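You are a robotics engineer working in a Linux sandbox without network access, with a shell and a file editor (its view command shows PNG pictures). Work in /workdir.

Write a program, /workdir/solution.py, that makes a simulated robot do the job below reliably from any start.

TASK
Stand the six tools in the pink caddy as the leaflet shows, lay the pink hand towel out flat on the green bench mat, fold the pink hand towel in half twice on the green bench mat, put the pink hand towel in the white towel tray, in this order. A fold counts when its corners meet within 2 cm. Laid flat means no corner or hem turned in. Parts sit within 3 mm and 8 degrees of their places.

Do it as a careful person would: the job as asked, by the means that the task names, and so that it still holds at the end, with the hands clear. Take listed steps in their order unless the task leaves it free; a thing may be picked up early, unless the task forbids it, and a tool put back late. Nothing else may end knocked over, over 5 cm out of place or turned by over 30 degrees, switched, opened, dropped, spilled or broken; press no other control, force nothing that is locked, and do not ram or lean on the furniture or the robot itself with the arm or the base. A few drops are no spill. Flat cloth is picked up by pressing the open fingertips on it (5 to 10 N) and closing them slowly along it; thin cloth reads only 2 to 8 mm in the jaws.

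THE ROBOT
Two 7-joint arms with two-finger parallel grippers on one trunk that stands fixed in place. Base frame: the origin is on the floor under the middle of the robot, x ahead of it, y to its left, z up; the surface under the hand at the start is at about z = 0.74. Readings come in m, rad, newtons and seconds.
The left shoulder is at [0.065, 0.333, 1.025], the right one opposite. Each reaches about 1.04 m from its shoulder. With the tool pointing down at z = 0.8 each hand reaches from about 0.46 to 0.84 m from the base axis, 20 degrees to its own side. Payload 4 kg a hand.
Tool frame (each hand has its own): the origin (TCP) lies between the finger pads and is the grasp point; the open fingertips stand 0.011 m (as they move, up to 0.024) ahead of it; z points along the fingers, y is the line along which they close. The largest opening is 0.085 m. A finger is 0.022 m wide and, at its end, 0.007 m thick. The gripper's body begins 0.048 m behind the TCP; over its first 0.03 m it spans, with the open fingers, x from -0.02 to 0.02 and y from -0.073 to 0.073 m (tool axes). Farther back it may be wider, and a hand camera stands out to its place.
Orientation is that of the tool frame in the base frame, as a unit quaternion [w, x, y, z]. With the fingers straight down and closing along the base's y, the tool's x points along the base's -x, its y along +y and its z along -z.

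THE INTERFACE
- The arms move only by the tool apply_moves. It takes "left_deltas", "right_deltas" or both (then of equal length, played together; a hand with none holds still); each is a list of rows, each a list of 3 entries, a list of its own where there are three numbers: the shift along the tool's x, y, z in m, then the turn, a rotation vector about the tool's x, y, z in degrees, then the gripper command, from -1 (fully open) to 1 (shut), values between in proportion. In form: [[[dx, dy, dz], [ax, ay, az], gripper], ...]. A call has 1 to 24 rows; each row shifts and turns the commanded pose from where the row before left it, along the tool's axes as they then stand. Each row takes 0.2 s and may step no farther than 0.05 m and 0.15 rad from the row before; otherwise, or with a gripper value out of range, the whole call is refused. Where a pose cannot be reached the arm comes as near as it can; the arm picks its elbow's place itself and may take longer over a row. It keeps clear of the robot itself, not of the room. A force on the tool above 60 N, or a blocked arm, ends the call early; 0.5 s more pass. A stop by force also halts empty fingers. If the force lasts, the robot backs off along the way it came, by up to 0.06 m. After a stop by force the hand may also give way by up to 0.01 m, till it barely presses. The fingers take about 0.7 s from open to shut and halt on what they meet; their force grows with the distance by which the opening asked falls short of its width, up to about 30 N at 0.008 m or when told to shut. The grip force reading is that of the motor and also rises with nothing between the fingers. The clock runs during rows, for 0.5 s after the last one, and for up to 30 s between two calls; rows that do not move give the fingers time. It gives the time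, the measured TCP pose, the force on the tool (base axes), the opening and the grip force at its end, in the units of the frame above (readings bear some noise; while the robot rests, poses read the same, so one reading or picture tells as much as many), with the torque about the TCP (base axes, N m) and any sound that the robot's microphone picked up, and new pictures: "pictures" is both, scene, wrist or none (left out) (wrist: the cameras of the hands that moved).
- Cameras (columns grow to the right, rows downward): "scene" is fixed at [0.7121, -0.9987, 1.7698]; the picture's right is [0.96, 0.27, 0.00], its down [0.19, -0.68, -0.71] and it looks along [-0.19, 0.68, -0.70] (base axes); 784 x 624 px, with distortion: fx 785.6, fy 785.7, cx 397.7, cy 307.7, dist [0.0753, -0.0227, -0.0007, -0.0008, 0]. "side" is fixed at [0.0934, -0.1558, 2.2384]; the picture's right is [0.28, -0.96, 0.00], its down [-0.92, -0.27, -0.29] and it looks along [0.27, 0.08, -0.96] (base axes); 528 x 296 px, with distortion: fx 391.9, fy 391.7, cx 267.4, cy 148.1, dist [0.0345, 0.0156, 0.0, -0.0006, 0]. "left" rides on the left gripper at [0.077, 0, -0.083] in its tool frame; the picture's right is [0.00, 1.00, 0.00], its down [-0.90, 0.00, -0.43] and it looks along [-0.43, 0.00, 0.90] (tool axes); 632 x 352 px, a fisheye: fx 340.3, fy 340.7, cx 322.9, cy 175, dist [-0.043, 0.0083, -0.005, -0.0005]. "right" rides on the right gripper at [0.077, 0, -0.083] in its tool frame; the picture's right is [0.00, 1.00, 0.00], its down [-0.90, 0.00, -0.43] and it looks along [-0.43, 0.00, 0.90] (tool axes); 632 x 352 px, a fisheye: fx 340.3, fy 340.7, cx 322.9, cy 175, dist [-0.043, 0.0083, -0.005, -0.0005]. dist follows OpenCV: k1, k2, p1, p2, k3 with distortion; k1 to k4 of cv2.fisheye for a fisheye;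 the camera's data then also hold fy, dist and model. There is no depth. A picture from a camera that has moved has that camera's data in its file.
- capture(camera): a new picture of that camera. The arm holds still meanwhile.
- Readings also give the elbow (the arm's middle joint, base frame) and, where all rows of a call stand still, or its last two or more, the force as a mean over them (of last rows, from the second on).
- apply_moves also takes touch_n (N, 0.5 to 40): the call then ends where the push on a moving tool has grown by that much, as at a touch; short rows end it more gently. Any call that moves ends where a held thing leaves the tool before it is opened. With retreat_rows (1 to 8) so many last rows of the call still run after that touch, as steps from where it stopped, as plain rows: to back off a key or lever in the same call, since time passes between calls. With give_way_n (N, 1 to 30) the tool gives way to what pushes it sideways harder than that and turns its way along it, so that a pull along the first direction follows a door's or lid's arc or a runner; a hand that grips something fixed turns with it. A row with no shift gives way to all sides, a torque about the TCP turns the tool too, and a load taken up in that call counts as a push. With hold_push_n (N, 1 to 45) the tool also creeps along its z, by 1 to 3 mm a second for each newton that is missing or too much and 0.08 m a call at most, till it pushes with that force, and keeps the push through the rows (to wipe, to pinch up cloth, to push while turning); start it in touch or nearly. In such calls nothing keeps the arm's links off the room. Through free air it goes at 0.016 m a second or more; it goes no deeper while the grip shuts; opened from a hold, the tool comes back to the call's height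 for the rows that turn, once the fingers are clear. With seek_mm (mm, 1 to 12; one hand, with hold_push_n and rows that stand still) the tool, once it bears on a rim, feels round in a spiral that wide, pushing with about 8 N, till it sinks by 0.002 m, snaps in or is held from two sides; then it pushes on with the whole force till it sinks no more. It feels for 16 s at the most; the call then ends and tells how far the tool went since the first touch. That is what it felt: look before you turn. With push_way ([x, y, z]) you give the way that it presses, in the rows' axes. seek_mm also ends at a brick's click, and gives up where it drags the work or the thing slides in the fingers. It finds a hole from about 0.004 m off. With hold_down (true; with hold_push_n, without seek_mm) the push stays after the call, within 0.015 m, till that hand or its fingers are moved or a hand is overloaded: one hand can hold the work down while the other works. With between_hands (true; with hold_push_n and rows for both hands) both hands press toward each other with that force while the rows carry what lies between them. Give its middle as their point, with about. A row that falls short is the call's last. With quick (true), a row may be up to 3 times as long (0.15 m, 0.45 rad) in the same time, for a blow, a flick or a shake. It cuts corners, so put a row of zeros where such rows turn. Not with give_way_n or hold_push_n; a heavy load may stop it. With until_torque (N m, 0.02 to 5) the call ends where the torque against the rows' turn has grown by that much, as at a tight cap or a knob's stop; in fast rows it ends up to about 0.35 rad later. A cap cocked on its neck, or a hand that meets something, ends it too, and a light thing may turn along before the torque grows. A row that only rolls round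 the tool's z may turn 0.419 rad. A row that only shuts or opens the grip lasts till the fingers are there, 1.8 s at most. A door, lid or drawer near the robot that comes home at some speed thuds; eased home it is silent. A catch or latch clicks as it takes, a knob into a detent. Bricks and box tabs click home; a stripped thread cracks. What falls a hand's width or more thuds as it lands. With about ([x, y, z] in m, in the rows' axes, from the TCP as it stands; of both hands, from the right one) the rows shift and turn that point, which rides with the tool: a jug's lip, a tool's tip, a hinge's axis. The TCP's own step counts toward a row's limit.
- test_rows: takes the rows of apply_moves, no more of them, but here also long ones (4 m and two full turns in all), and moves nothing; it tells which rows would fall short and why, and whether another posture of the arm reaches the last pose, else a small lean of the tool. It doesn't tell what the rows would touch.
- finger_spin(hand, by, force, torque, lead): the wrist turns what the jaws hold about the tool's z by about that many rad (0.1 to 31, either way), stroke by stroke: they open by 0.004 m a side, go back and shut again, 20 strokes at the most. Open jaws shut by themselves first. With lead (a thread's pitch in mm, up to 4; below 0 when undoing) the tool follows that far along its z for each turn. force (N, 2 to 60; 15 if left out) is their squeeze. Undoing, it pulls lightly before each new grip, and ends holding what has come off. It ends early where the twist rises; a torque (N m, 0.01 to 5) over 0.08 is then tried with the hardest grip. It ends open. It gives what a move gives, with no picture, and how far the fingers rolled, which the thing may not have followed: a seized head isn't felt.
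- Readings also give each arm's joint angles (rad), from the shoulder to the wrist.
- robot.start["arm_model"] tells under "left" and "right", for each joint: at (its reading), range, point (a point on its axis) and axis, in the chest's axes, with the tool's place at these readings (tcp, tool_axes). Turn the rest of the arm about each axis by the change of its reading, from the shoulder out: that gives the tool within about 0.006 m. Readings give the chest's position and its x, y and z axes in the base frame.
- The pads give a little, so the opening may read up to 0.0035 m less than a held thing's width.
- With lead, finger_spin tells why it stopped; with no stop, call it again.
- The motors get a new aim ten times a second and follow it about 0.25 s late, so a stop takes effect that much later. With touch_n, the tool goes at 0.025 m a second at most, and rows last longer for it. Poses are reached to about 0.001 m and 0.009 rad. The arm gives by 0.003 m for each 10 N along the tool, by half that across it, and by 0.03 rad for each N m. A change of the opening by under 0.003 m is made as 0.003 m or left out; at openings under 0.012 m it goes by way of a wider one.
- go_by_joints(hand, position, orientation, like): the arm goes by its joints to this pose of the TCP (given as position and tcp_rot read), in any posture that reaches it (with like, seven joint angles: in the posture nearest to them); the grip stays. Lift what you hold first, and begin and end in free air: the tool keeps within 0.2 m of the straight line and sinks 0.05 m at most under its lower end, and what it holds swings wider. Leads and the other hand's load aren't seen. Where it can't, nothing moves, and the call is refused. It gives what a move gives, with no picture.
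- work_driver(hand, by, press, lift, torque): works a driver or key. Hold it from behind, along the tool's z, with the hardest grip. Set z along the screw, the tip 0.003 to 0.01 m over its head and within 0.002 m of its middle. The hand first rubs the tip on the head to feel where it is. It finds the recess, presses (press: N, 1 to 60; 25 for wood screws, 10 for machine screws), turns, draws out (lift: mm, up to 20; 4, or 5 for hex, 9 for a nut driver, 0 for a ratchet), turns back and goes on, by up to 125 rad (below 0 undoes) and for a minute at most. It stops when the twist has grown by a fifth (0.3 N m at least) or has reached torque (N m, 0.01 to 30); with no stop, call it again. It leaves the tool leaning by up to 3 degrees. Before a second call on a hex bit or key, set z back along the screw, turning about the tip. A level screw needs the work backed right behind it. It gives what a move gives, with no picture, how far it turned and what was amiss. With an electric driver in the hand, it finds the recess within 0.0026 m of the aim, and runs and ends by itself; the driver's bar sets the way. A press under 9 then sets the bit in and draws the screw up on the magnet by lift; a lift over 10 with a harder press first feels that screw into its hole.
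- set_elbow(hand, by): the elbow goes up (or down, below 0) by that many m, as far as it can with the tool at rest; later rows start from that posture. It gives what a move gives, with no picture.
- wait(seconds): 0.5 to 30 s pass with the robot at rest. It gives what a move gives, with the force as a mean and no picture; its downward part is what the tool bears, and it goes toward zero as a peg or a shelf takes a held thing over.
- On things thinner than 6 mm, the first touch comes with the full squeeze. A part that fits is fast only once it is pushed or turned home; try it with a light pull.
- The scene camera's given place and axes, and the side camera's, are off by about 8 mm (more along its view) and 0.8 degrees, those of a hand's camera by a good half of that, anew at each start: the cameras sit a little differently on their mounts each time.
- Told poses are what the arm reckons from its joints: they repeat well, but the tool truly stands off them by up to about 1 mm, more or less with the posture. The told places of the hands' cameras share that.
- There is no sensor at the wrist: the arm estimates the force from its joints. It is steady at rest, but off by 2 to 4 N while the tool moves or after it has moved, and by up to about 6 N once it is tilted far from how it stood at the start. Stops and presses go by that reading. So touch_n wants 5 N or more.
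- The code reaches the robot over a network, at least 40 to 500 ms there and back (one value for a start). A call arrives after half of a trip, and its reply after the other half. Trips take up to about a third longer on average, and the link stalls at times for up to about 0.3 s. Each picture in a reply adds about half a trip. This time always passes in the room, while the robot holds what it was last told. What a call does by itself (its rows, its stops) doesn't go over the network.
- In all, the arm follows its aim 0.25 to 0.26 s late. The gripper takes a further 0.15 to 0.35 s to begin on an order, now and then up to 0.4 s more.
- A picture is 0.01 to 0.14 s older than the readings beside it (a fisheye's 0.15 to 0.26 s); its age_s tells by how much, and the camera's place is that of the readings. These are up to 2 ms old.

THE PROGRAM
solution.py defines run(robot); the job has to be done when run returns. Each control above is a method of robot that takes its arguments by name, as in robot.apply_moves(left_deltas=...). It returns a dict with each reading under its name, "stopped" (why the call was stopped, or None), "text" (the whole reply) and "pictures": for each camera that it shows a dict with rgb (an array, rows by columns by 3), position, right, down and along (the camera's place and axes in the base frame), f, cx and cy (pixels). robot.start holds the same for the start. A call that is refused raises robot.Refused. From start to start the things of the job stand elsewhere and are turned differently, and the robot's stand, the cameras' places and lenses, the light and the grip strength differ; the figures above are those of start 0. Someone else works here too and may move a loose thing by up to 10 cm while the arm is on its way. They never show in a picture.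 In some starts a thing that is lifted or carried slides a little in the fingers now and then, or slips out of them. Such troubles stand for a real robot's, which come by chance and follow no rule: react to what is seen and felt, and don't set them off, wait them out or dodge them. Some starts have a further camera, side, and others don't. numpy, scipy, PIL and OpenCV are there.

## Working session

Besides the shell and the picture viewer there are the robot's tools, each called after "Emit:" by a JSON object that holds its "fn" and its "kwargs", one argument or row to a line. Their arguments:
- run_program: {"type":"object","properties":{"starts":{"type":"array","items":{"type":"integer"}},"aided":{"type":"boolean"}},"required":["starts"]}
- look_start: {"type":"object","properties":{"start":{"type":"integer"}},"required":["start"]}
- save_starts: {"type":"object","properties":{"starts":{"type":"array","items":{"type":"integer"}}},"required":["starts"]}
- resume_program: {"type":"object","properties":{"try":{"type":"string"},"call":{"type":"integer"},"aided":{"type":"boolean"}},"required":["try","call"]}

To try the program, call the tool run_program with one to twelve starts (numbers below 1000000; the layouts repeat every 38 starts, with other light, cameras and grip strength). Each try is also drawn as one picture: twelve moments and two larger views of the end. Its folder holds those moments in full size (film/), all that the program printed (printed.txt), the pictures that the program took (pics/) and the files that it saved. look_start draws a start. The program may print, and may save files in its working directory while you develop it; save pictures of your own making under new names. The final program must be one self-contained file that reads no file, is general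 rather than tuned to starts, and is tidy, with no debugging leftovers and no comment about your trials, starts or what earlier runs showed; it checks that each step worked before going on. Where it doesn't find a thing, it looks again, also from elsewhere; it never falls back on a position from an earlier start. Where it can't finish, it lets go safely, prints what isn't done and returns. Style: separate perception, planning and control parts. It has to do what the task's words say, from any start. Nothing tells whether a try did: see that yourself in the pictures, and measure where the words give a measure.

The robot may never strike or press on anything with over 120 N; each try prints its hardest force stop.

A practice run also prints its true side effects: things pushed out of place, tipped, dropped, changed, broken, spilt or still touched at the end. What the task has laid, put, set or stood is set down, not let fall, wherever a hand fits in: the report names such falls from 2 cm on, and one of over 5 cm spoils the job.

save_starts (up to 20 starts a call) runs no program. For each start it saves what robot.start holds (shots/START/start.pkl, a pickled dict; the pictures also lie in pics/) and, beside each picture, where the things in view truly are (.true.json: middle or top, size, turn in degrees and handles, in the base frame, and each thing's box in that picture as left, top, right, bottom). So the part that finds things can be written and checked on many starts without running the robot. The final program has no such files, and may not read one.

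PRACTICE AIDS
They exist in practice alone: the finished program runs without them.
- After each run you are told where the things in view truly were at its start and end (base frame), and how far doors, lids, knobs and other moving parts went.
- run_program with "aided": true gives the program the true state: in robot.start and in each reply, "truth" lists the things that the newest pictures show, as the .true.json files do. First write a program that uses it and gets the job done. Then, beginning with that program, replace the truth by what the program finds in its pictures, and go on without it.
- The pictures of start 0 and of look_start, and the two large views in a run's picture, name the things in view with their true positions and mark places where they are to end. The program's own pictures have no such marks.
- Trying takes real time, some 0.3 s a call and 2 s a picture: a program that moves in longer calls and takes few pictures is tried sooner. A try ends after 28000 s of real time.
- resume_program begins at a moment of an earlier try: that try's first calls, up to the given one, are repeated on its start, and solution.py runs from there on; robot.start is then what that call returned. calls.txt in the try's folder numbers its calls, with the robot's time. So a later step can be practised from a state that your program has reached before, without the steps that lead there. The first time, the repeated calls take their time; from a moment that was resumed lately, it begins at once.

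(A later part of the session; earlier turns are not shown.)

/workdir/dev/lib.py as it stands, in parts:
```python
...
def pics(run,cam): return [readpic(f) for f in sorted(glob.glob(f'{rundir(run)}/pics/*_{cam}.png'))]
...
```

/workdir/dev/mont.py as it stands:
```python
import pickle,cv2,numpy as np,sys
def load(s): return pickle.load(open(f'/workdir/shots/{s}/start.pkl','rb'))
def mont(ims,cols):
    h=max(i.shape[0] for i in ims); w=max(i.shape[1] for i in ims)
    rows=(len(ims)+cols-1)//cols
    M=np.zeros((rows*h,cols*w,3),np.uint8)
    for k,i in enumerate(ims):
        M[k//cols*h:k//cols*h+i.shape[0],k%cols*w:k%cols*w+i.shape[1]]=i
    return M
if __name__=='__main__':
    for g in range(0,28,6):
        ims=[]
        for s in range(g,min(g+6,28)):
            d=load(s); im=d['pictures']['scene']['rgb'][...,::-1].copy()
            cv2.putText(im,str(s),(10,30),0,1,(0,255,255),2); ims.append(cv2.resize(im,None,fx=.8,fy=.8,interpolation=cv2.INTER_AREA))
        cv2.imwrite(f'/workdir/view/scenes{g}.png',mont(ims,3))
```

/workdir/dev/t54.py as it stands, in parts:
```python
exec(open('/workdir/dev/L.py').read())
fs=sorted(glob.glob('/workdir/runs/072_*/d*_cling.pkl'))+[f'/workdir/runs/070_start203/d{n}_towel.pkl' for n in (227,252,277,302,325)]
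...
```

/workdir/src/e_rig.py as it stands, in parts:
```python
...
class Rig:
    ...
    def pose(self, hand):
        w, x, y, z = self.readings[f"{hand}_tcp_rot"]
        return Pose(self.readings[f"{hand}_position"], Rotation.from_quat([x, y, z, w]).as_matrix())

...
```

View /workdir/runs/073_start29/film.png

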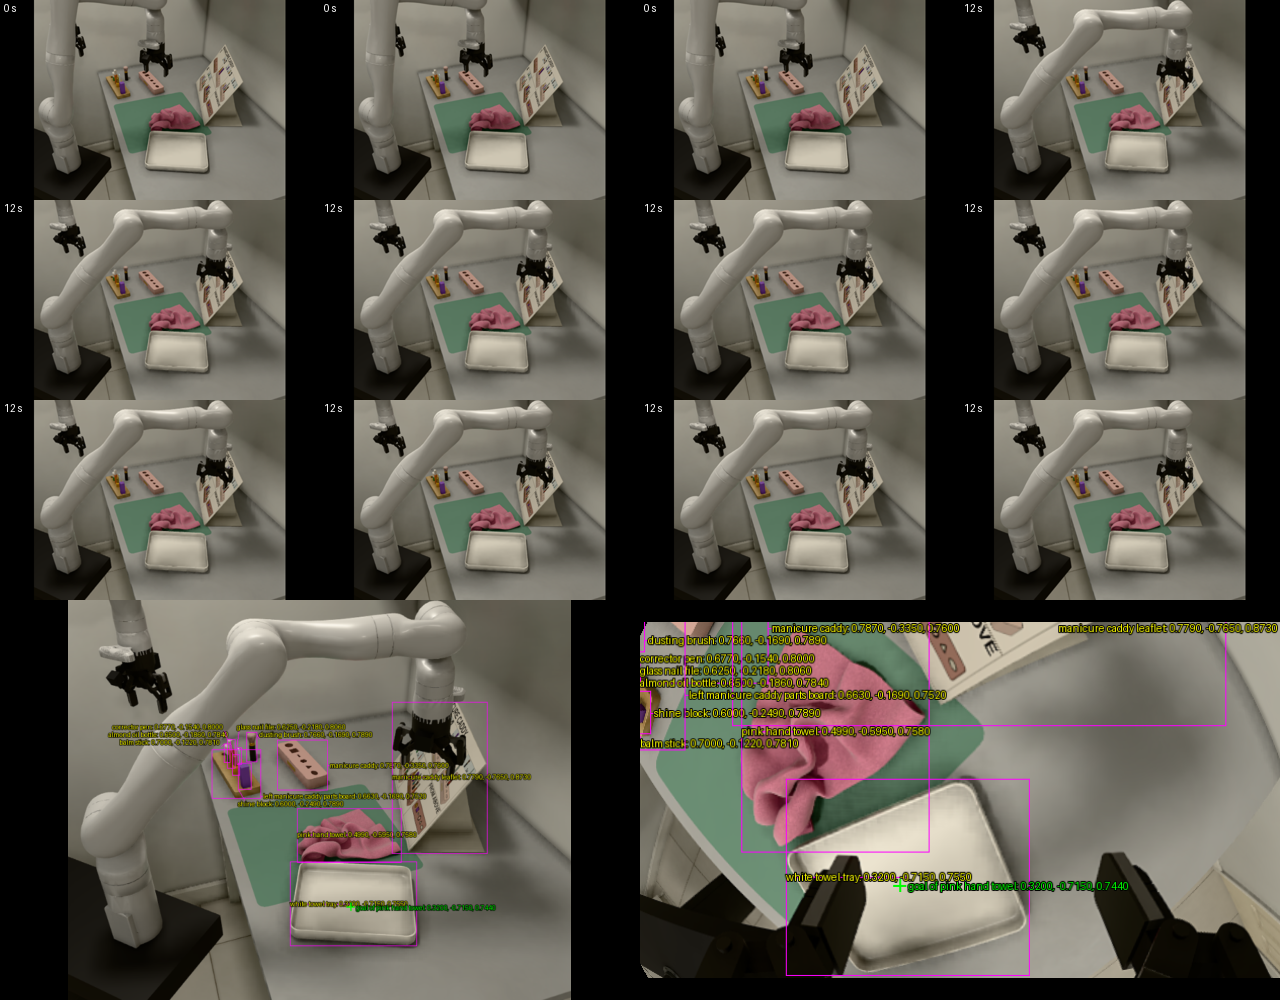

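View /workdir/runs/073_start37/film.png

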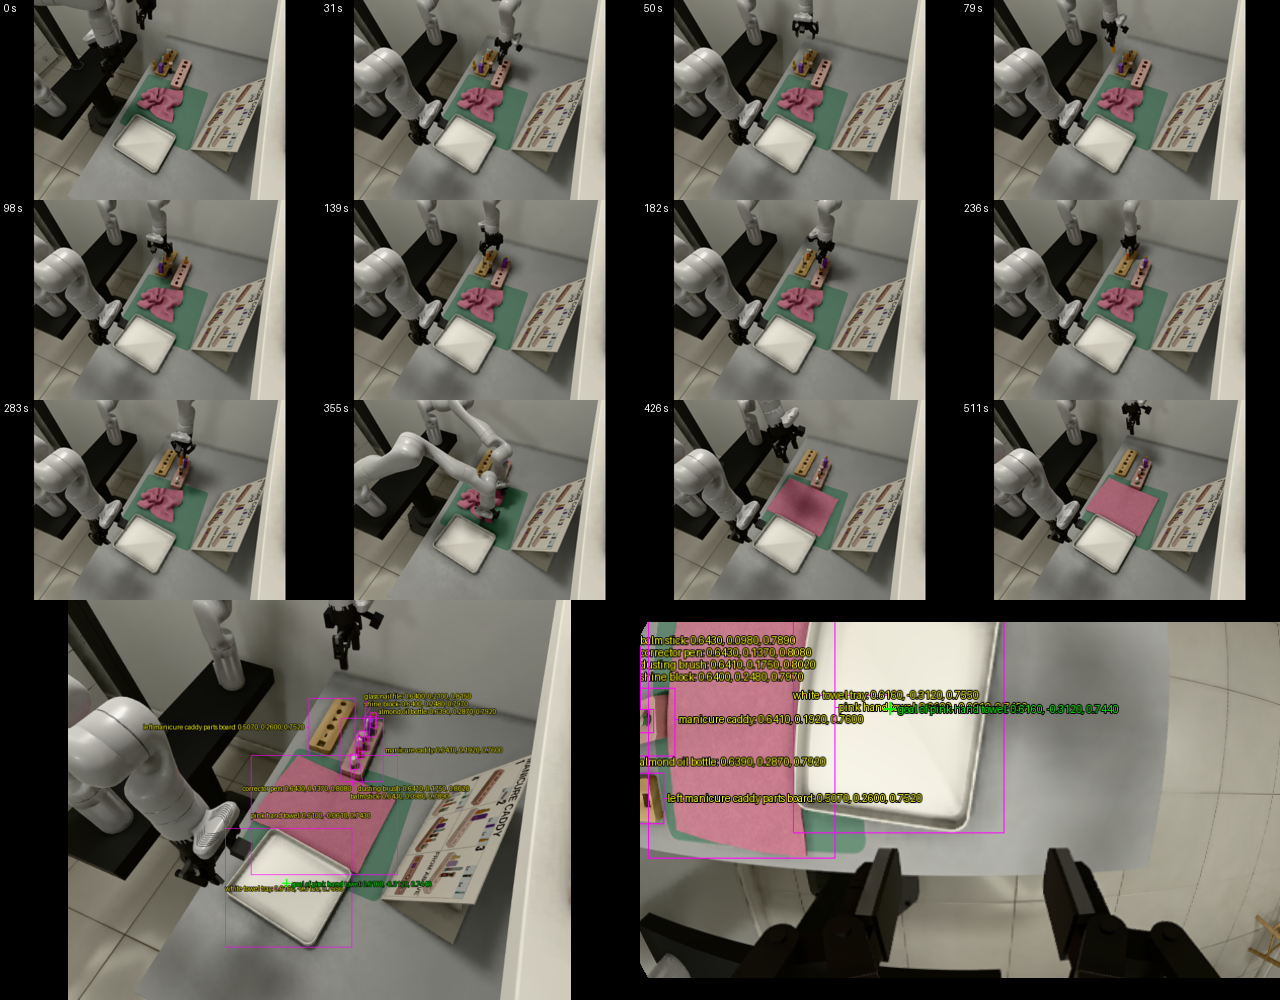

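```bash
cd /workdir && sed -n 135,520p src/d_cloth.py
```

```text
    @property
    def span(self):
        return np.linalg.norm(self.starts[max(self.starts)] - self.starts[min(self.starts)])

    def end(self, side):
        start, across = self.starts[side], direction(self.way + 90)
        reach = self.goals[side] - side * self.fold.inset * across - start
        end = start + 2 * reach - (self.length + self.fold.short) * unit(reach)
        pivot = np.mean(list(self.goals.values()), axis=0) - 0.75 * self.length * direction(self.way)
        return pivot + rot("z", self.skew)[:2, :2] @ (end - pivot)

    def curve(self, side, span):
        angle, travel = np.radians(np.linspace(0, 180, 9)), self.end(side) - self.starts[side]
        free = self.length - 2 * (self.fold.hem + self.fold.slide) - 0.01
        height = np.linspace(0.012, self.fold.height, 9) + 0.36 * free * np.sin(angle)
        return np.c_[self.starts[side] + np.outer((1 - np.cos(angle)) / 2, travel), BENCH_Z + height]

    def lifting(self, pose, top):
        return [top]

    def leaving(self, R, opening):
        ahead = at_height(direction(self.way), 0.0)
        return *(along * ahead + up * UP for along, up in self.fold.brush), self.fold.release


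def leaning(R, way, lean):
    """These axes of a hand, with its fingers turned toward the way by so many degrees."""
    return rot(at_height(direction(way - 90), 0.0), lean) @ R


def by_fingertips(point, R, opening=0.0):
    """The hand's pose with the middle of its fingertips at the point."""
    return Pose(point - R[:, 2] * fingertip_reach(opening), R)


@dataclass
class Hold:
    """One hand's part in a carry: its pinch and pose there, its side, and its axes at the top and end of the lay."""
    pinch: Pinch
    pose: Pose
    top: np.ndarray
    end: np.ndarray
    cost: float

    def lifting(self, lay, span):
        return lay.lifting(self.pose, self.laying(lay, span)[0])

    def laying(self, lay, span):
        points = lay.curve(self.pinch.side, span)
        shares = np.clip(np.linspace(0, 1.2, len(points)), 0, 1)
        axes = (Pose(np.zeros(3), self.top).toward(Pose(np.zeros(3), self.end), share).R for share in shares)
        return [by_fingertips(point, leaning(R, lay.way, lean)) for point, R, lean in zip(points, axes, lay.leans)]


def poses_of(holds):
    return {hand: hold.pose for hand, hold in holds.items()}


def opening_of(holds):
    return max(hold.pinch.opening for hold in holds.values())


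def above(arm, pose):
    """The pose raised over all things."""
    return arm.within_reach(pose.raised(CEILING + 0.03 - pose.p[2]))


def aside(arm, pose):
    """The pose raised over all things, and toward the arm's own side."""
    return arm.within_reach(above(arm, pose).shifted([0, 0.08 * np.sign(arm.shoulder[1]), 0]))


def at_ease(arm, pose):
    q = arm.posture(pose)
    return q is not None and arm.joint_margin(q) > 0.1 and q[3] > 0.25


def has_room(around, pose, opening):
    hand = {gripper(opening): ORIGIN}
    return min(around.gap(pose, hand), around.leaflet_gap(pose, hand) + 0.03) > 0.002


def ways_to_hold(around, pinch, lay, span):
    """The holds that one hand can take at a pinch and keep through the lay, with their postures; the best first."""
    arm, curve = around.arm, lay.curve(pinch.side, lay.span)

    def on_curve(R, k):
        return by_fingertips(curve[k], leaning(R, lay.way, lay.leans[k]))

    @functools.cache
    def suits_end(yaw, pitch):
        R = hand_axes(yaw, pitch)
        last, opening = left_at(lay, on_curve(R, -1), R, pinch.opening)
        return has_room(around, last, opening) and at_ease(arm, last) and at_ease(arm, on_curve(R, -2))

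    choices = itertools.product(pinch.places, (90, -90), PITCHES)
    for turn, flip, pitch in sorted(choices, key=lambda choice: 1.5 * abs(choice[0]) + abs(choice[2])):
        yaw = lay.way + turn + flip
        end = next((hand_axes(yaw, last) for last in (pitch,) + PITCHES if suits_end(yaw, last)), None)
        R = leaning(hand_axes(pinch.outward + turn + flip, pitch), pinch.outward, pinch.lean)
        height = BENCH_Z + pinch.layers * CLOTH * (0.5 if pinch.lean else 1.0) + 0.011 * abs(R[2, 0])
        pose = by_fingertips(at_height(pinch.places[turn], height), R, pinch.opening)
        if end is None or not (has_room(around, pose, pinch.opening) and at_ease(arm, pose)):
            continue
        tops = (rot("y", -tilt) @ hand_axes(yaw, pitch) for tilt in lay.tilts)
        top = next((R for R in tops if at_ease(arm, on_curve(R, 0))), None)
        if top is not None and at_ease(arm, pose.raised(HOVER)):
            hold = Hold(pinch, pose, top, end, (1.5 * abs(turn) + abs(pitch)) / 20)
            postures = postures_along(around, hold, lay, span)
            if postures is not None:
                yield hold, postures


def left_at(lay, end, R, opening):
    """The hand's pose and opening once it has let go at the end of a lay, pressing a little."""
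    *shifts, last_opening = lay.leaving(R, opening)
    return end.shifted(sum(shifts) - 0.006 * UP), last_opening


def postures_along(around, hold, lay, span):
    """The arm's postures at the poses of a carry, or None."""
    arm, opening, laying = around.arm, hold.pinch.opening, hold.laying(lay, lay.span)
    stages = [(pose, opening) for pose in (above(arm, hold.pose), hold.pose.raised(HOVER), hold.pose)]
    stages += [(pose, 0.01) for pose in hold.lifting(lay, span) + laying[2::2]]
    return postures_through(around, stages + [left_at(lay, laying[-1], hold.end, opening)])


def postures_through(around, stages):
    """The arm's postures at these poses and openings, where it can follow them and keeps clear; else None."""
    arm = around.arm
    if not all(has_room(around, pose, opening) for pose, opening in stages):
        return None
    q, postures = arm.posture(stages[0][0]), []
    for pose, _ in stages:
        steps = None if q is None else arm.follow(q, [pose])
        q = steps and steps[-1]
        if q is None or arm.joint_margin(q) < 0.08 or q[3] < 0.2 or around.gap(pose, {}, q) < 0.002:
            return None
        postures.append((pose, q))
    for (start, _), (goal, width) in zip(stages, stages[1:]):
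        shares = np.linspace(0, 1, steps_between(start, goal, 0.02, 0.2) + 1)[1:-1]
        if any(around.gap(start.toward(goal, share), {gripper(width): ORIGIN}) < 0.002 for share in shares):
            return None
    return postures


def hands_apart(arms, first, second):
    hand = gripper(PINCH_OPENING)
    return all(gap_of_balls(arms[0].balls(qa), arms[1].balls(qb)) > 0.01 and gap_between(hand, a, hand, b) > 0.012
               for (a, qa), (b, qb) in zip(first, second))


def plan_carry(arounds, pinches, lay):
    """How the hands take hold at one or two pinches, so that they can lift the towel and lay it; or None."""
    if not all(pinch.places for pinch in pinches):
        return None
    span = np.linalg.norm(pinches[0].point - pinches[-1].point)
    leftward = math.cos(math.radians(lay.way)) * (pinches[0].side - pinches[-1].side) / 2
    orders = [HANDS, HANDS[::-1]][::1 if leftward > 0 else -1][:1 if abs(leftward) > 0.7 else 2]
    for hands in orders:
        holds = [ways_to_hold(arounds[hand], pinch, lay, span) for hand, pinch in zip(hands, pinches)]
        best = list(itertools.takewhile(bool, (next(more, None) for more in holds)))
        if len(best) < len(holds):
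            continue
        options = [[first, *itertools.islice(more, 7 if span else 0)] for first, more in zip(best, holds)]
        for choice in sorted(itertools.product(*options), key=lambda choice: sum(hold.cost for hold, _ in choice)):
            if not span or hands_apart([arounds[hand].arm for hand in hands], choice[0][1], choice[1][1]):
                return {hand: hold for hand, (hold, _) in zip(hands, choice)}, lay
    return None


def first_carry(arounds, wishes):
    """The plan for the first of these pinches and lays that the arms can do, or None."""
    return next(filter(None, (plan_carry(arounds, pinches, lay) for pinches, lay in wishes)), None)


# ---------------------------------------------------------------- spreading, folding and stowing


def plan_spread_place(things):
    """Where the open towel is clear of all things and lies best on the mat: its middle and its turn."""
    rim = at_height(box(TOWEL_LENGTH, TOWEL_WIDTH), 0.0)
    rim = np.r_[rim, points_along(rim, np.roll(rim, -1, axis=0), 0.01)[0]]
    shifts = Chart((-0.035, -0.08), (-0.01, 0.1), 0.005).xy.reshape(-1, 2)
    best, most = None, -np.inf
    for turn in range(-30, 31, 3):
        points = things[MAT].p[:2] + shifts[:, None] + (rim @ rot("z", turn).T)[:, :2]
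        room = np.min([off_footprint(*thing, points).min(axis=1) for thing in without(things).items()], axis=0)
        overhang = off_footprint(MAT, things[MAT], points).max(axis=1)
        merit = (2 * np.minimum(room, 0.012) + 0.5 * np.minimum(room, 0.035) - np.maximum(overhang, -0.01)
                 - 0.1 * np.linalg.norm(shifts - [-0.02, 0], axis=1) - 1e-4 * abs(turn))
        if merit.max() > most:
            best, most = (things[MAT].p[:2] + shifts[merit.argmax()], turn), merit.max()
    return best


def place_for_fingers(outline, tip, outward, side_inset):
    """The place nearest to the tip at which both open fingertips stand on the cloth, or None."""
    chart = Chart(tip.point - 0.11, tip.point + 0.11, 0.001)
    mask = cv2.fillPoly(np.zeros(chart.xy.shape[:2], np.float32), [np.round(chart.index(outline)).astype(np.int32)], 1)
    places = chart.xy[40:-40, 40:-40].reshape(-1, 2)
    soles = [along * direction(outward) + across * direction(outward + 90)
             for along in (-HEM_INSET, 0, HEM_INSET) for across in (-side_inset, side_inset)]
    places = places[np.all([sample(mask, chart.index(places + sole)) > 0.5 for sole in soles], axis=0)]
    return places[np.linalg.norm(places - tip.point, axis=1).argmin()] if len(places) else None


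def pinch_at_tip(outline, tip, outward, side, layers):
    """A pinch near a tip. Where several layers are expected it is a narrow one, which takes only the top one."""
    opening, inset = (PINCH_OPENING, SIDE_INSET) if layers == 1 else (PEEL_OPENING, SIDE_INSET + 0.01)
    places = {turn: place_for_fingers(outline, tip, outward + turn, inset) for turn in (0, 20, -20, 40, -40, 65, -65)}
    return Pinch(outward, {turn: place for turn, place in places.items() if place is not None}, side, layers, opening)


def edges_to_take(outline, tips):
    """Pairs of tips that may be the ends of a short edge, each with a merit and the edge's outward heading."""
    found = []
    for first, second in itertools.permutations(tips, 2):
        edge = second.point - first.point
        length, outward = np.linalg.norm(edge), heading(edge) - 90
        beyond = ((outline - first.point) @ direction(outward)).max()
        if 0.11 < length < TOWEL_WIDTH + 0.015 and beyond < 0.06:
            unlike = sum(abs(tip.angle - 90) for tip in (first, second))
            found.append((0.5 * length - 0.001 * unlike - 1.5 * beyond, first, second, wrap(outward)))
    return found


def lays_of_spreading(mat, place, away):
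    """Ways to lay the hanging towel at the place, going away from the robot or toward it; the best first."""
    middle, turn = place
    way, length = turn + (0 if away else 180), TOWEL_LENGTH - HEM_INSET - PINCH_OPENING / 2
    end = middle + (length - TOWEL_LENGTH / 2 - WIPE) * direction(way)
    if away:
        options = [(end - short * direction(way), drag) for short, drag in ((0, 0.08), (0, 0.05), (0.025, 0.05))]
    else:
        end = end + (end[0] + length - mat.p[0] - FARTHEST_HANG) * direction(way)
        options = [(end + drag * direction(way), drag) for drag in (0.03, 0.015, 0.0)]
    return [Lay(end + beside * direction(turn + 90), way, length, TOWEL_WIDTH - 2 * SIDE_INSET, drag)
            for beside in (0, 0.014, -0.014) for end, drag in options]


def plan_spreading(arounds, outline, place, facing, layers):
    """The carry that takes the towel by the ends of a short edge and lays it out at the place; or None.

    An edge that faces the given way is preferred.
    """
    edges = edges_to_take(outline, tips_of(outline))
    edges.sort(key=lambda edge: -edge[0] - 0.06 * math.cos(math.radians(edge[3] - facing)))

    def wishes():
        for _, first, second, outward in edges[:4]:
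            pinches = [pinch_at_tip(outline, tip, outward + np.clip(wrap(along - 90 - outward), -40, 40), side, layers)
                       for tip, along, side in ((first, first.going, -1), (second, second.coming, 1))]
            for away in [True] * (abs(outward) < 120) + [False] * (abs(outward) > 60):
                yield from ((pinches, lay) for lay in lays_of_spreading(arounds["left"].mat, place, away))

    return first_carry(arounds, wishes())


def plan_drawing_out(arounds, outline, place, facing, layers):
    """The carry by which one hand lifts the towel by a tip, so that it falls open, and draws it out; or None."""
    middle, way = place

    def oddness(tip):
        return abs(tip.angle - 90) - 40 * math.cos(math.radians(tip.outward - facing))

    pinches = (pinch_at_tip(outline, tip, tip.outward, 0, layers) for tip in sorted(tips_of(outline), key=oddness))
    lays = [Lay(middle + ahead * direction(way), way, length, 0.0, 0.03)
            for length, ahead in ((0.38, 0.15), (0.34, 0.13), (0.3, 0.11), (0.24, 0.09))]
    return first_carry(arounds, (([pinch], lay) for pinch in pinches for lay in lays))


def plan_holding_down(around, lay):
    """A pose in which a hand's open fingertips stand on the middle of the cloth just laid; or None."""
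    point = at_height(lay.end - 0.2 * direction(lay.way), BENCH_Z + CLOTH)
    poses = (by_fingertips(point, hand_axes(yaw, 0), PINCH_OPENING) for yaw in (180, 90, 270, 0))
    return next((pose for pose in poses if has_room(around, pose, PINCH_OPENING) and at_ease(around.arm, pose)), None)


def plan_turnover(arounds, sheet, fold, way, sides, draw, skew=0.0):
    """The carry that draws the towel back and turns its rear edge over on the one that faces the way; or None.

    The edge is taken at its left (side 1), its right (-1) or both. The rear fingers stand just off the hem,
    so that it rides up between the jaws, while the front ones slide the towel back.
    """
    right_front, left_front, left_back, right_back = np.roll(sheet.corners, -sheet.toward(way), axis=0)
    ahead, left = unit(right_front + left_front - left_back - right_back), unit(left_back - right_back)
    corners = {1: (left_back, left_front), -1: (right_back, right_front)}
    points = {side: corners[side][0] - side * fold.inset * left + fold.hem * ahead for side in sides}
    length = TOWEL_LENGTH if fold.layers == 1 else np.linalg.norm(np.subtract(*corners[sides[0]]))
    lay = Turnover(fold, heading(ahead), length, skew, {side: points[side] - draw * ahead for side in sides},
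                   {side: corners[side][1] - (fold.slide + draw) * ahead for side in sides})
    pinches = [Pinch(lay.way, {0: points[side]}, side, fold.layers, fold.opening, fold.lean) for side in sides]
    return plan_carry(arounds, pinches, lay)


def plan_second_fold(arounds, sheet, first_way, way):
    """One hand takes both layers, on the side of the hems."""
    side = int(np.sign(wrap(first_way - way)))
    plans = (plan_turnover(arounds, sheet, SECOND_FOLD, way, [side], draw) for draw in (0.0, 0.04))
    return next(filter(None, plans), None)


def sheet_at(middle, turn, length, width):
    corners = at_height(box(length, width), 0.0) @ rot("z", turn).T
    return Sheet(middle + points_along(corners, np.roll(corners, -1, axis=0), OUTLINE_STEP)[0][:, :2])


def plan_folding(arounds, sheet, fold):
    """The carry of the first fold and the way of the second, such that the arms can do both; or None.

    The second fold pushes the inner layers out, so the first lays its half a little toward the second's way.
    """
    k = int((sheet.sides[:2] + sheet.sides[2:]).argmax())
    away = wrap(heading(sheet.edges[k] - sheet.edges[k + 2]), 180)
    options = [(way, draw, sheet.middle + (TOWEL_LENGTH / 4 - fold.slide - draw) * direction(way))
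               for way in (away, away + 180) for draw in np.arange(0, 0.13, 0.03)]
    options.sort(key=lambda option: abs(option[2][0] - HANDY_REACH) + 1.2 * option[1])
    for leeway, second, (way, draw, place) in itertools.product((1, 0), (away + 90, away - 90), options):
        strips = (sheet_at(place + leeway * shift, away, TOWEL_LENGTH / 2, TOWEL_WIDTH) for shift in box(0.03, 0.016))
        if all(plan_second_fold(arounds, strip, way, second) for strip in strips):
            plan = plan_turnover(arounds, sheet, fold, way, [1, -1], draw, FIRST_SKEW * np.sign(wrap(second - way)))
            if plan:
                return plan, second
    return None


def way_into(tray, start):
    """The heading across the tray's long side that leads into it from a place."""
    return wrap(tray.yaw + 180 * ((tray.p[:2] - start) @ direction(tray.yaw) < 0))


def plan_stowing(arounds, sheet, open_way, tray):
    """The carry that takes the folded towel into the tray, if it lies before it with its last crease ahead; or None.

    All layers are pinched, with one finger just off the crease.
    """
    k, way = sheet.toward(open_way + 180), way_into(tray, sheet.middle)
    outward, off = heading(sheet.edges[k]) - 90, np.abs(tray.to_local(at_height(sheet.middle, 0.0)))
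    if abs(wrap(way - outward)) > 16 or off[0] > 0.28 or off[1] > 0.055:
        return None
    point = sheet.corners[k] + sheet.edges[k] / 2 - 0.022 * direction(outward)
    pinch = Pinch(outward, {0: point}, 0, 4, PACKET_OPENING, -11)
    way += np.clip(wrap(outward - way), -6, 6)
    return first_carry(arounds, (([pinch], Stowing(point, tray.p[:2], way, lean)) for lean in (38, 30, 20, 10)))


def plan_sliding(arounds, sheet, hem_way, stops):
    """The hand and its poses that, pressing on the folded towel, slide it by stops (middle and turn); or None."""
    things, mat = arounds["left"].things, arounds["left"].mat
    for middle, turn in stops[1:]:
        outline = sheet.moved(middle, turn).outline
        if (min(off_footprint(*thing, outline).min() for thing in things.items()) < 0.008
                or outline[:, 0].min() < mat.p[0] + BENCH_FRONT - 0.02):
            return None
    for pitch, hand, flip in itertools.product(PITCHES[:3], HANDS[::-1], (90, -90)):
        around, height = arounds[hand], BENCH_Z + 4 * CLOTH + 0.011 * abs(math.sin(math.radians(pitch)))
        path = [by_fingertips(at_height(middle, height), hand_axes(hem_way + flip + turn, pitch), FULL_OPENING)
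                for middle, turn in stops]
        if postures_through(around, [(pose, FULL_OPENING) for pose in [above(around.arm, path[0])] + path]):
            return hand, path
    return None


def plan_lining_up(arounds, sheet, hem_way, open_way, tray, free_place):
    """The slide that brings the folded towel before the tray, with its last crease ahead; or None."""
    outward = heading(sheet.edges[sheet.toward(open_way + 180)]) - 90
    for slant, distance in itertools.product((0, 10, -10), (0.215, 0.25)):
        way = way_into(tray, free_place) + slant
        goal, turn = tray.p[:2] - distance * direction(way), wrap(way - outward)
        if plan_stowing(arounds, sheet.moved(goal, turn), open_way + turn, tray) is None:
            continue
        turns = [turn] if abs(turn) < 120 else [turn, turn - 360 * np.sign(turn)]
        for pivot, turn in itertools.product(((sheet.middle + goal) / 2, free_place), turns):
            stops = [(sheet.middle, 0.0)] + [(pivot, share * turn) for share in np.linspace(0, 1, 7)] + [(goal, turn)]
            plan = plan_sliding(arounds, sheet, hem_way, stops)
            if plan:
                return plan
    return None
```

```bash
cd /workdir && cat dev/lib.py && cat > dev/t55.py <<'E'
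exec(open('/workdir/dev/L.py').read())
import sys,json
run=sys.argv[1]; P=pics(run,'left')+pics(run,'right')
P.sort(key=lambda p:p['file'])
ims=[]
for p in P:
    if p['position'][2]>1.15 and int(os.path.basename(p['file'])[:3])>int(sys.argv[2]):
        im=np.ascontiguousarray(p['rgb'][:, 110:530]).copy(); cv2.putText(im,os.path.basename(p['file'])[:-4],(5,20),0,0.7,(255,255,0),2); ims.append(cv2.resize(im,None,fx=0.72,fy=0.72,interpolation=cv2.INTER_AREA))
while len(ims)%5: ims.append(ims[0]*0)
cv2.imwrite(f'/workdir/view/{sys.argv[3]}.png',np.vstack([np.hstack(ims[k:k+5]) for k in range(0,len(ims),5)])[...,::-1])
E
ls runs/073_start290/pics | grep png | tr '\n' ' '; timeout 100 python3 dev/t55.py 073_start290 20 a; timeout 100 python3 dev/t55.py 073_start32 20 b
```

```text
import json,glob,pickle,sys,os,time
sys.path.insert(0,'/workdir/dev')
for _f in open('/workdir/dev/parts.txt').read().split(): exec(compile(open(f'/workdir/src/{_f}.py').read(),_f,'exec'))
from mont import mont,load
from tab import truth
np.set_printoptions(precision=4,suppress=True,linewidth=200)
def rundir(run): return glob.glob(f'/workdir/runs/{run}')[0]
def readpic(f):
    d=json.load(open(f[:-4]+'.json')); d['rgb']=cv2.imread(f)[...,::-1].copy(); d['file']=f; return d
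def pic(run,name): return readpic(f'{rundir(run)}/pics/{name}.png')
def pics(run,cam): return [readpic(f) for f in sorted(glob.glob(f'{rundir(run)}/pics/*_{cam}.png'))]
def ortho(v,o,ax,ay,w,h,res):
    g=np.array(o)+np.arange(w)[None,:,None]*res*np.array(ax)+np.arange(h)[:,None,None]*res*np.array(ay)
    uv=v.project(g).astype(np.float32); return cv2.remap(v.rgb,uv[...,0],uv[...,1],cv2.INTER_LINEAR)
def save(ims,cols=1,name='v'):
    if not isinstance(ims,list): ims=[ims]
    cv2.imwrite(f'/workdir/view/{name}.png',mont([i[...,::-1] for i in ims],cols))
000_left.png 000_right.png 000_scene.png 000_side.png 005_left.png 008_left.png 011_left.png 013_left.png 016_left.png 019_left.png 022_left.png 024_left.png 027_left.png 030_left.png 038_left.png 040_left.png 047_left.png 050_left.png 053_left.png 061_left.png 063_left.png 069_left.png 072_left.png 075_left.png 082_left.png 085_left.png 091_left.png 094_left.png 097_left.png 104_left.png 106_left.png 112_left.png 114_left.png 118_left.png 125_left.png 127_left.png 133_left.png 135_left.png 138_left.png 145_left.png 148_left.png 153_left.png 156_left.png 159_right.png 162_right.png 164_right.png 167_left.png 188_right.png 189_left.png 194_left.png 213_left.png 214_right.png 220_left.png 222_left.png 243_right.png 244_left.png 249_left.png 269_right.png 273_left.png 275_left.png 295_right.png 296_left.png 302_left.png 321_right.png 325_left.png 327_left.png 346_right.png 347_left.png 353_left.png 372_right.png 376_left.png 378_left.png 396_right.png 401_left.png 403_left.png 405_left.png 423_left.png 424_right.png 429_left.png 447_right.png 451_left.png 454_left.png 471_left.png 472_right.png 478_left.png 497_right.png 498_left.png 503_left.png 508_left.png 509_right.png 517_left.png 518_right.png 528_left.png 533_right.png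 540_right.png 550_left.png 563_left.png 583_right.png 
```

View /workdir/view/a.png

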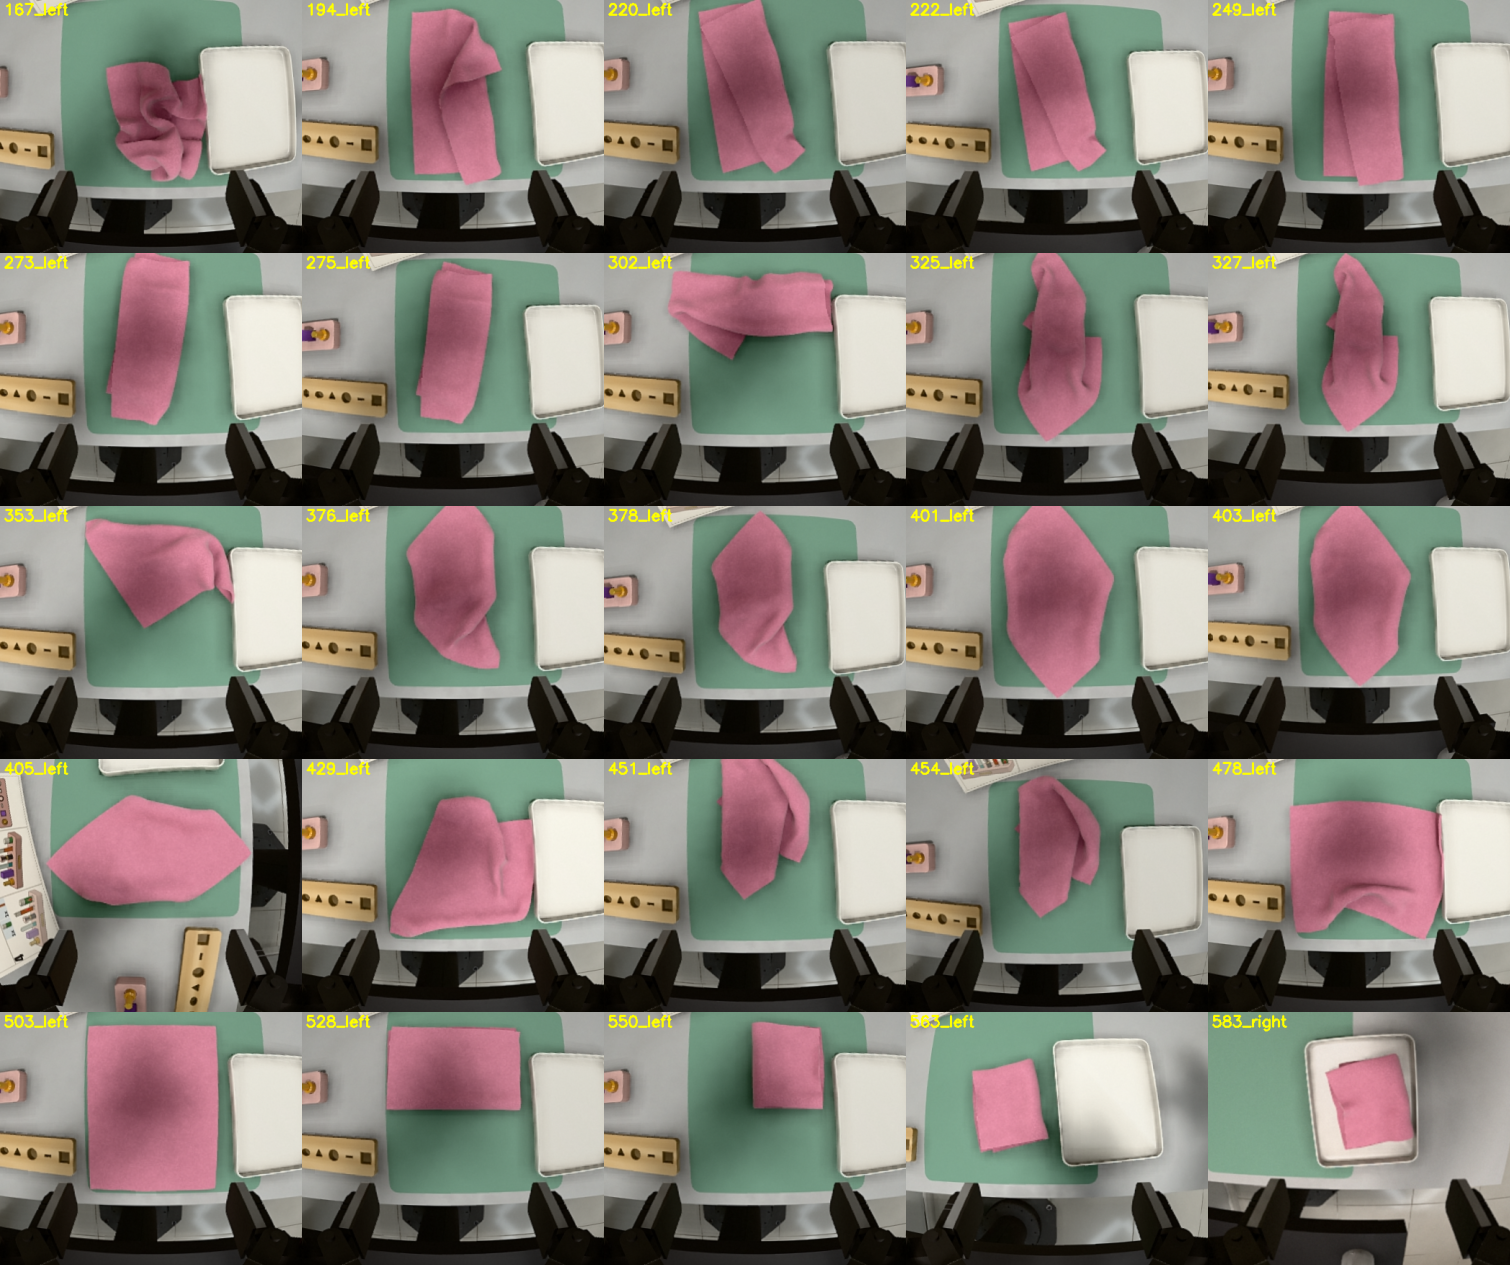

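View /workdir/view/b.png

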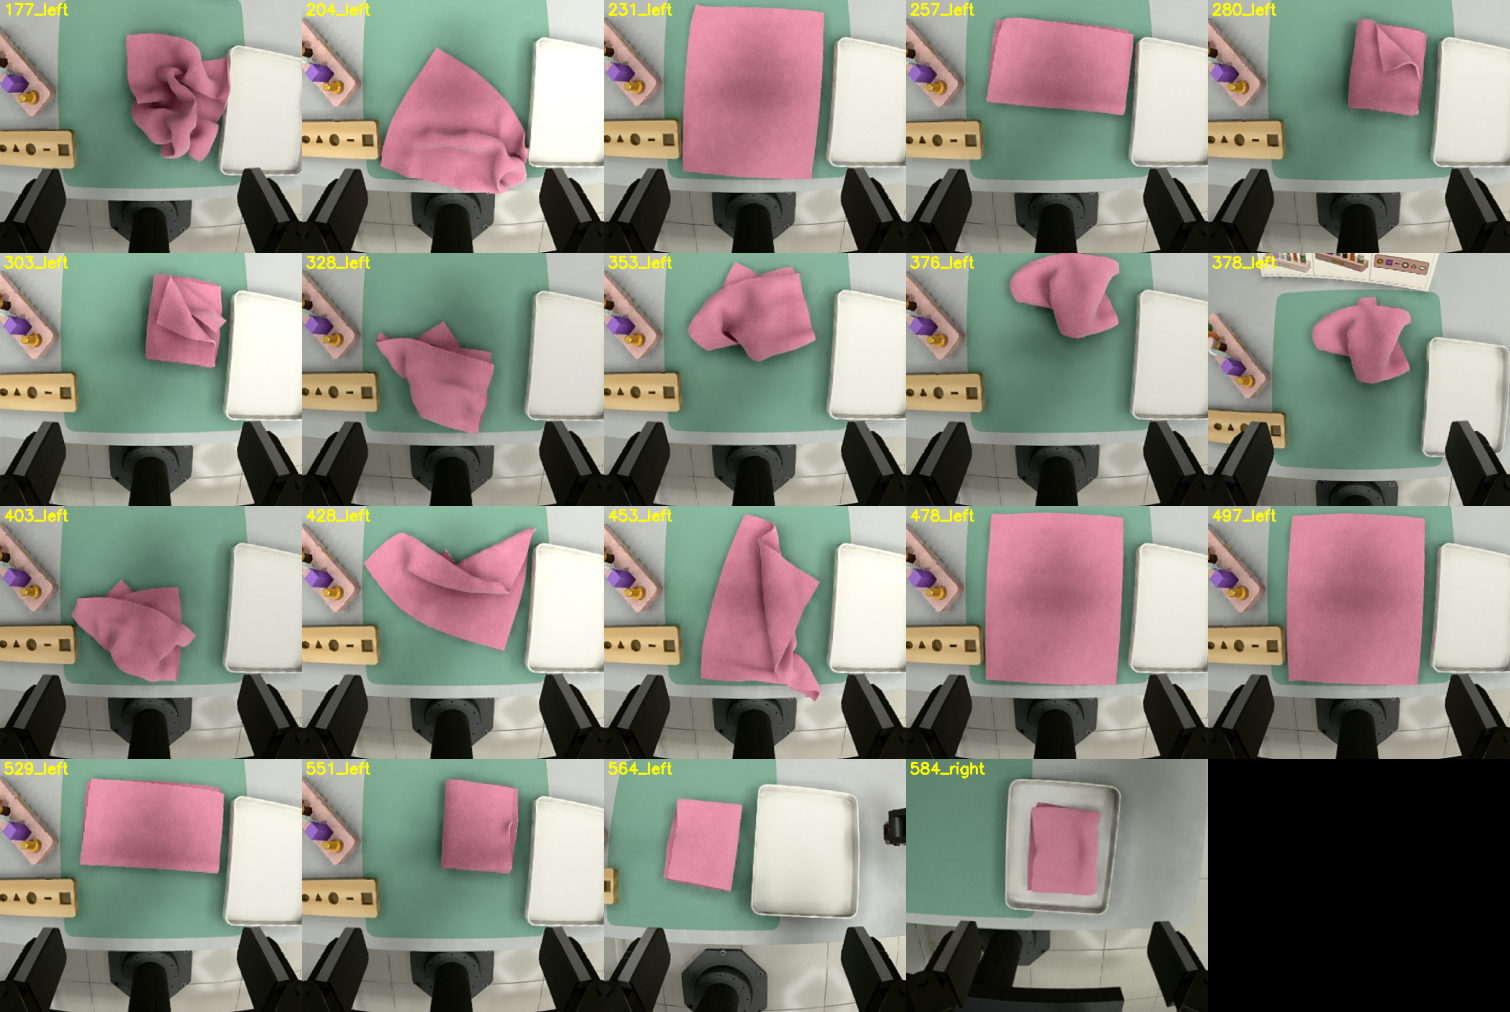

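```bash
cd /workdir && cat dev/tw.py | head -50; sed -n 1,143p src/d_plan.py; grep -n "MAT\b\|BENCH_FRONT\|TRAY\b\|LEAFLET\|WALL" src/b_model.py src/a_core.py src/d_kin.py
```

```text
exec(open('/workdir/dev/L.py').read())
def towels(run):
    for f in sorted(glob.glob(f'{rundir(run)}/d*_towel.pkl')):
        d=pickle.load(open(f,'rb')); d['n']=int(os.path.basename(f)[1:4]); yield d
def topview(run,d,res=0.0014,W=340,H=340):
    v=mkview(d['view']); m=d['things']['bench mat'][0]; o=m+[0.235,0.24,0.003]
    im=ortho(v,o,[0,-1,0],[-1,0,0],W,H,res); f=lambda c:(int((o[1]-c[1])/res),int((o[0]-c[0])/res))
    for k,c in enumerate((d['truth'].get('pink hand towel') or {}).get('own_corners',[])): cv2.circle(im,f(c),3,(0,255,255),1); cv2.putText(im,str(k),(f(c)[0]+4,f(c)[1]),0,0.4,(255,255,0),1)
    nxt=[g for g in sorted(glob.glob(f'{rundir(run)}/d*_carry.pkl')) if 0<=int(os.path.basename(g)[1:4])-d['n']<3][:1]
    for g in nxt:
        for h,P in pickle.load(open(g,'rb'))['holds'].items():
            P=Pose(*P)
            for sg in(-1,1): cv2.polylines(im,[np.array([f(P.to_world([x,sg*y,0.023])) for x,y in((-.011,.025),(.011,.025),(.011,.032),(-.011,.032))])],True,(0,0,0) if h=='left' else (0,0,255))
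    cv2.putText(im,f"{run[4:]} #{d['n']} {(d['truth'].get('pink hand towel') or {}).get('lies_open')}",(3,14),0,0.5,(0,0,0),2)
    return im
if __name__=='__main__':
    rows=[[topview(r,d) for d in towels(r)] for r in sys.argv[1:]]; n=min(6,max(map(len,rows)))
    save([im for r in rows for im in r+[np.zeros_like(r[0])]*(-len(r)%n)],n)


# ---------------------------------------------------------------- keeping clear

AMPLE = 0.03
CEILING = BENCH_Z + CADDY_FLOOR + max(tool.height for tool in TOOLS) + 0.025
ORIGIN = Pose(np.zeros(3))


def lowest(load, pose):
    """The height of the lowest point of a load (shapes with their poses in the hand's frame)."""
    return min((pose @ place).to_world(shape.wireframe)[:, 2].min() for shape, place in load.items())


def gap_between(shape, pose, other, other_pose):
    """The least distance between two things, up to AMPLE."""
    relative = other_pose.inverse() @ pose
    if np.linalg.norm(relative.p) > shape.extent + other.extent + AMPLE:
        return AMPLE
    points = relative.to_world(shape.wireframe)
    low, high = other.wireframe.min(axis=0) - 0.05, other.wireframe.max(axis=0) + 0.05
    points = points[((points > low) & (points < high)).all(axis=1)]
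    if not len(points):
        return AMPLE
    return min(AMPLE, other.gaps(points).min(), shape.gaps(relative.to_local(other.wireframe)).min())


class Surroundings:
    """What one arm has to keep clear of: things, furniture and the other arm."""

    def __init__(self, arm, things, other_arm=None, other_joints=None):
        self.arm, self.mat, self.things = arm, things[MAT], without(things)
        self.other_balls = other_arm and other_arm.balls(other_joints)
        self.other_hand = other_arm and other_arm.forward(other_joints)[0]

    def fixed_gap(self, points, radii=0.0):
        return min((FURNITURE.gaps(self.mat.to_local(points)) - radii).min(), (ROBOT_STAND.gaps(points) - radii).min())

    def gap(self, pose, load, q=None, ignore=()):
        """The least distance from the hand and its load, and with q from the arm, to anything."""
        gaps = [AMPLE]
        for shape, place in load.items():
            gaps.append(self.fixed_gap((pose @ place).to_world(shape.wireframe)))
            gaps += [gap_between(shape, pose @ place, *thing) for thing in without(self.things, *ignore).items()]
            if self.other_hand:
                gaps.append(gap_between(shape, pose @ place, gripper(FULL_OPENING), self.other_hand))
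        if q is not None:
            centres, radii = self.arm.balls(q)
            gaps.append(self.fixed_gap(centres[4:], radii[4:]))
            if self.other_balls:
                gaps.append(gap_of_balls((centres, radii), self.other_balls))
        return min(gaps)

    def leaflet_gap(self, pose, load):
        return min(LEAFLET_SPACE.gaps(self.mat.to_local((pose @ place).to_world(shape.wireframe))).min()
                   for shape, place in load.items())

    def ascent(self, pose, load, extra=0.0):
        """Poses that lead from this one up to where the hand and its load pass over everything."""
        rise = CEILING + extra - lowest(load, pose)
        heights = np.linspace(0, rise, math.ceil(rise / 0.025) + 1)[1:] if rise > 0.005 else []
        return [self.arm.within_reach(pose.raised(height)) for height in heights]


def gap_of_balls(first, second):
    distances = np.linalg.norm(first[0][:, None] - second[0][None], axis=-1)
    return (distances - first[1][:, None] - second[1][None]).min()


@dataclass
class Route:
    """Straight moves up, a swing of the joints (or a straight move) to above the goal, straight moves down."""
    up: list
    over: Pose
    posture: np.ndarray
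    down: list
    gap: float
    straight: bool


def plan_route(around, start, q, goal, load):
    """The clearest way from the start, with the joints at q, to the goal; None if there is none."""
    arm, best = around.arm, None
    for swing, extra in itertools.product((0.0, 0.5, -0.5), (0.0, 0.04, 0.1)):
        up, down = around.ascent(start, load, extra), ([goal] + around.ascent(goal, load, extra))[::-1]
        lifted, posture = [q] + (arm.follow(q, up) or []), arm.posture(down[0], swing)
        if posture is None or arm.follow(posture, down[1:]) is None:
            continue
        count = math.ceil(np.abs(posture - lifted[-1]).max() / 0.15) + 2
        gap = AMPLE
        for q_now in np.linspace(lifted[-1], posture, count)[1:]:
            pose = arm.forward(q_now)[0]
            gap = min(gap, around.gap(pose, load, q_now), lowest(load, pose) - BENCH_Z - 0.05,
                      max(around.leaflet_gap(pose, load), 0.0) + 0.008)
        if best is None or gap > best.gap + 0.003:
            best = Route(up, down[0], posture, down[1:], gap, np.abs(posture - lifted[-1]).max() < 0.25)
        if gap > 0.012:
            break
    return best


def plan_journey(around, start, q, goal, load):
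    """A clear route to the goal, or two by way of the open air over the mat; else None."""
    def clear(route):
        return route is not None and route.gap > 0.002

    direct = plan_route(around, start, q, goal, load)
    if clear(direct):
        return [direct]
    side = np.sign(around.arm.shoulder[1])
    for y, x, share in itertools.product((0.2, 0.05), (-0.05, 0.05), (0.0, 1.0)):
        stop = Pose(around.mat.p + [x, side * y, 0.3], start.toward(goal, share).R)
        first = plan_route(around, start, q, stop, load)
        second = plan_route(around, first.over, first.posture, goal, load) if clear(first) else None
        if clear(second):
            return [first, second]
    return None


def plan_look(around, target, yaw, height, pitch=0.0):
    """A hand pose from which its camera sees the target from so high, clear of the fingers."""
    load = {gripper(FULL_OPENING): ORIGIN}
    toward_middle = unit(around.mat.p + [-0.1, 0.1, 0] - at_height(target, BENCH_Z))
    for retreat, lean in itertools.product((0.0, 0.04, 0.08, 0.14, 0.22), (0, 10, -10, 20)):
        R = hand_axes(yaw, pitch + lean)
        ray = R @ rot("y", -17) @ UP
        eye = at_height(target, BENCH_Z) + ray * height / ray[2] + retreat * toward_middle
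        pose = Pose(eye - R @ CAMERA_ON_HAND, R)
        pose = pose.raised(max(0.0, CEILING - lowest(load, pose)))
        q = around.arm.posture(pose)
        if q is not None and around.arm.joint_margin(q) > 0.1 and q[3] > 0.3:
            if min(around.gap(pose, load, q), around.leaflet_gap(pose, load) + 0.01) > 0.02:
                return pose
    return None


# ---------------------------------------------------------------- gripping and standing tools

PLAY, PAD_LENGTH = 0.014, 0.025
BEST_MERIT = 0.02


@dataclass
src/b_model.py:213:MAT = Shape("bench mat", [Solid("mat", rounded_box(0.42, 0.40, 0.02), -0.001, 0)], spacing=0.008)
src/b_model.py:214:TRAY = Shape("towel tray", [Solid("white", rounded_box(0.215, 0.265, 0.02), -0.002, -0.001)]
src/b_model.py:219:BENCH_FRONT = -0.238
src/b_model.py:222:LEAFLET_SPACE = Shape("leaflet", [block((0.175, 0.4), (-0.28, 0.36), (0, 0.27), lean=(0.1, 0))])
```

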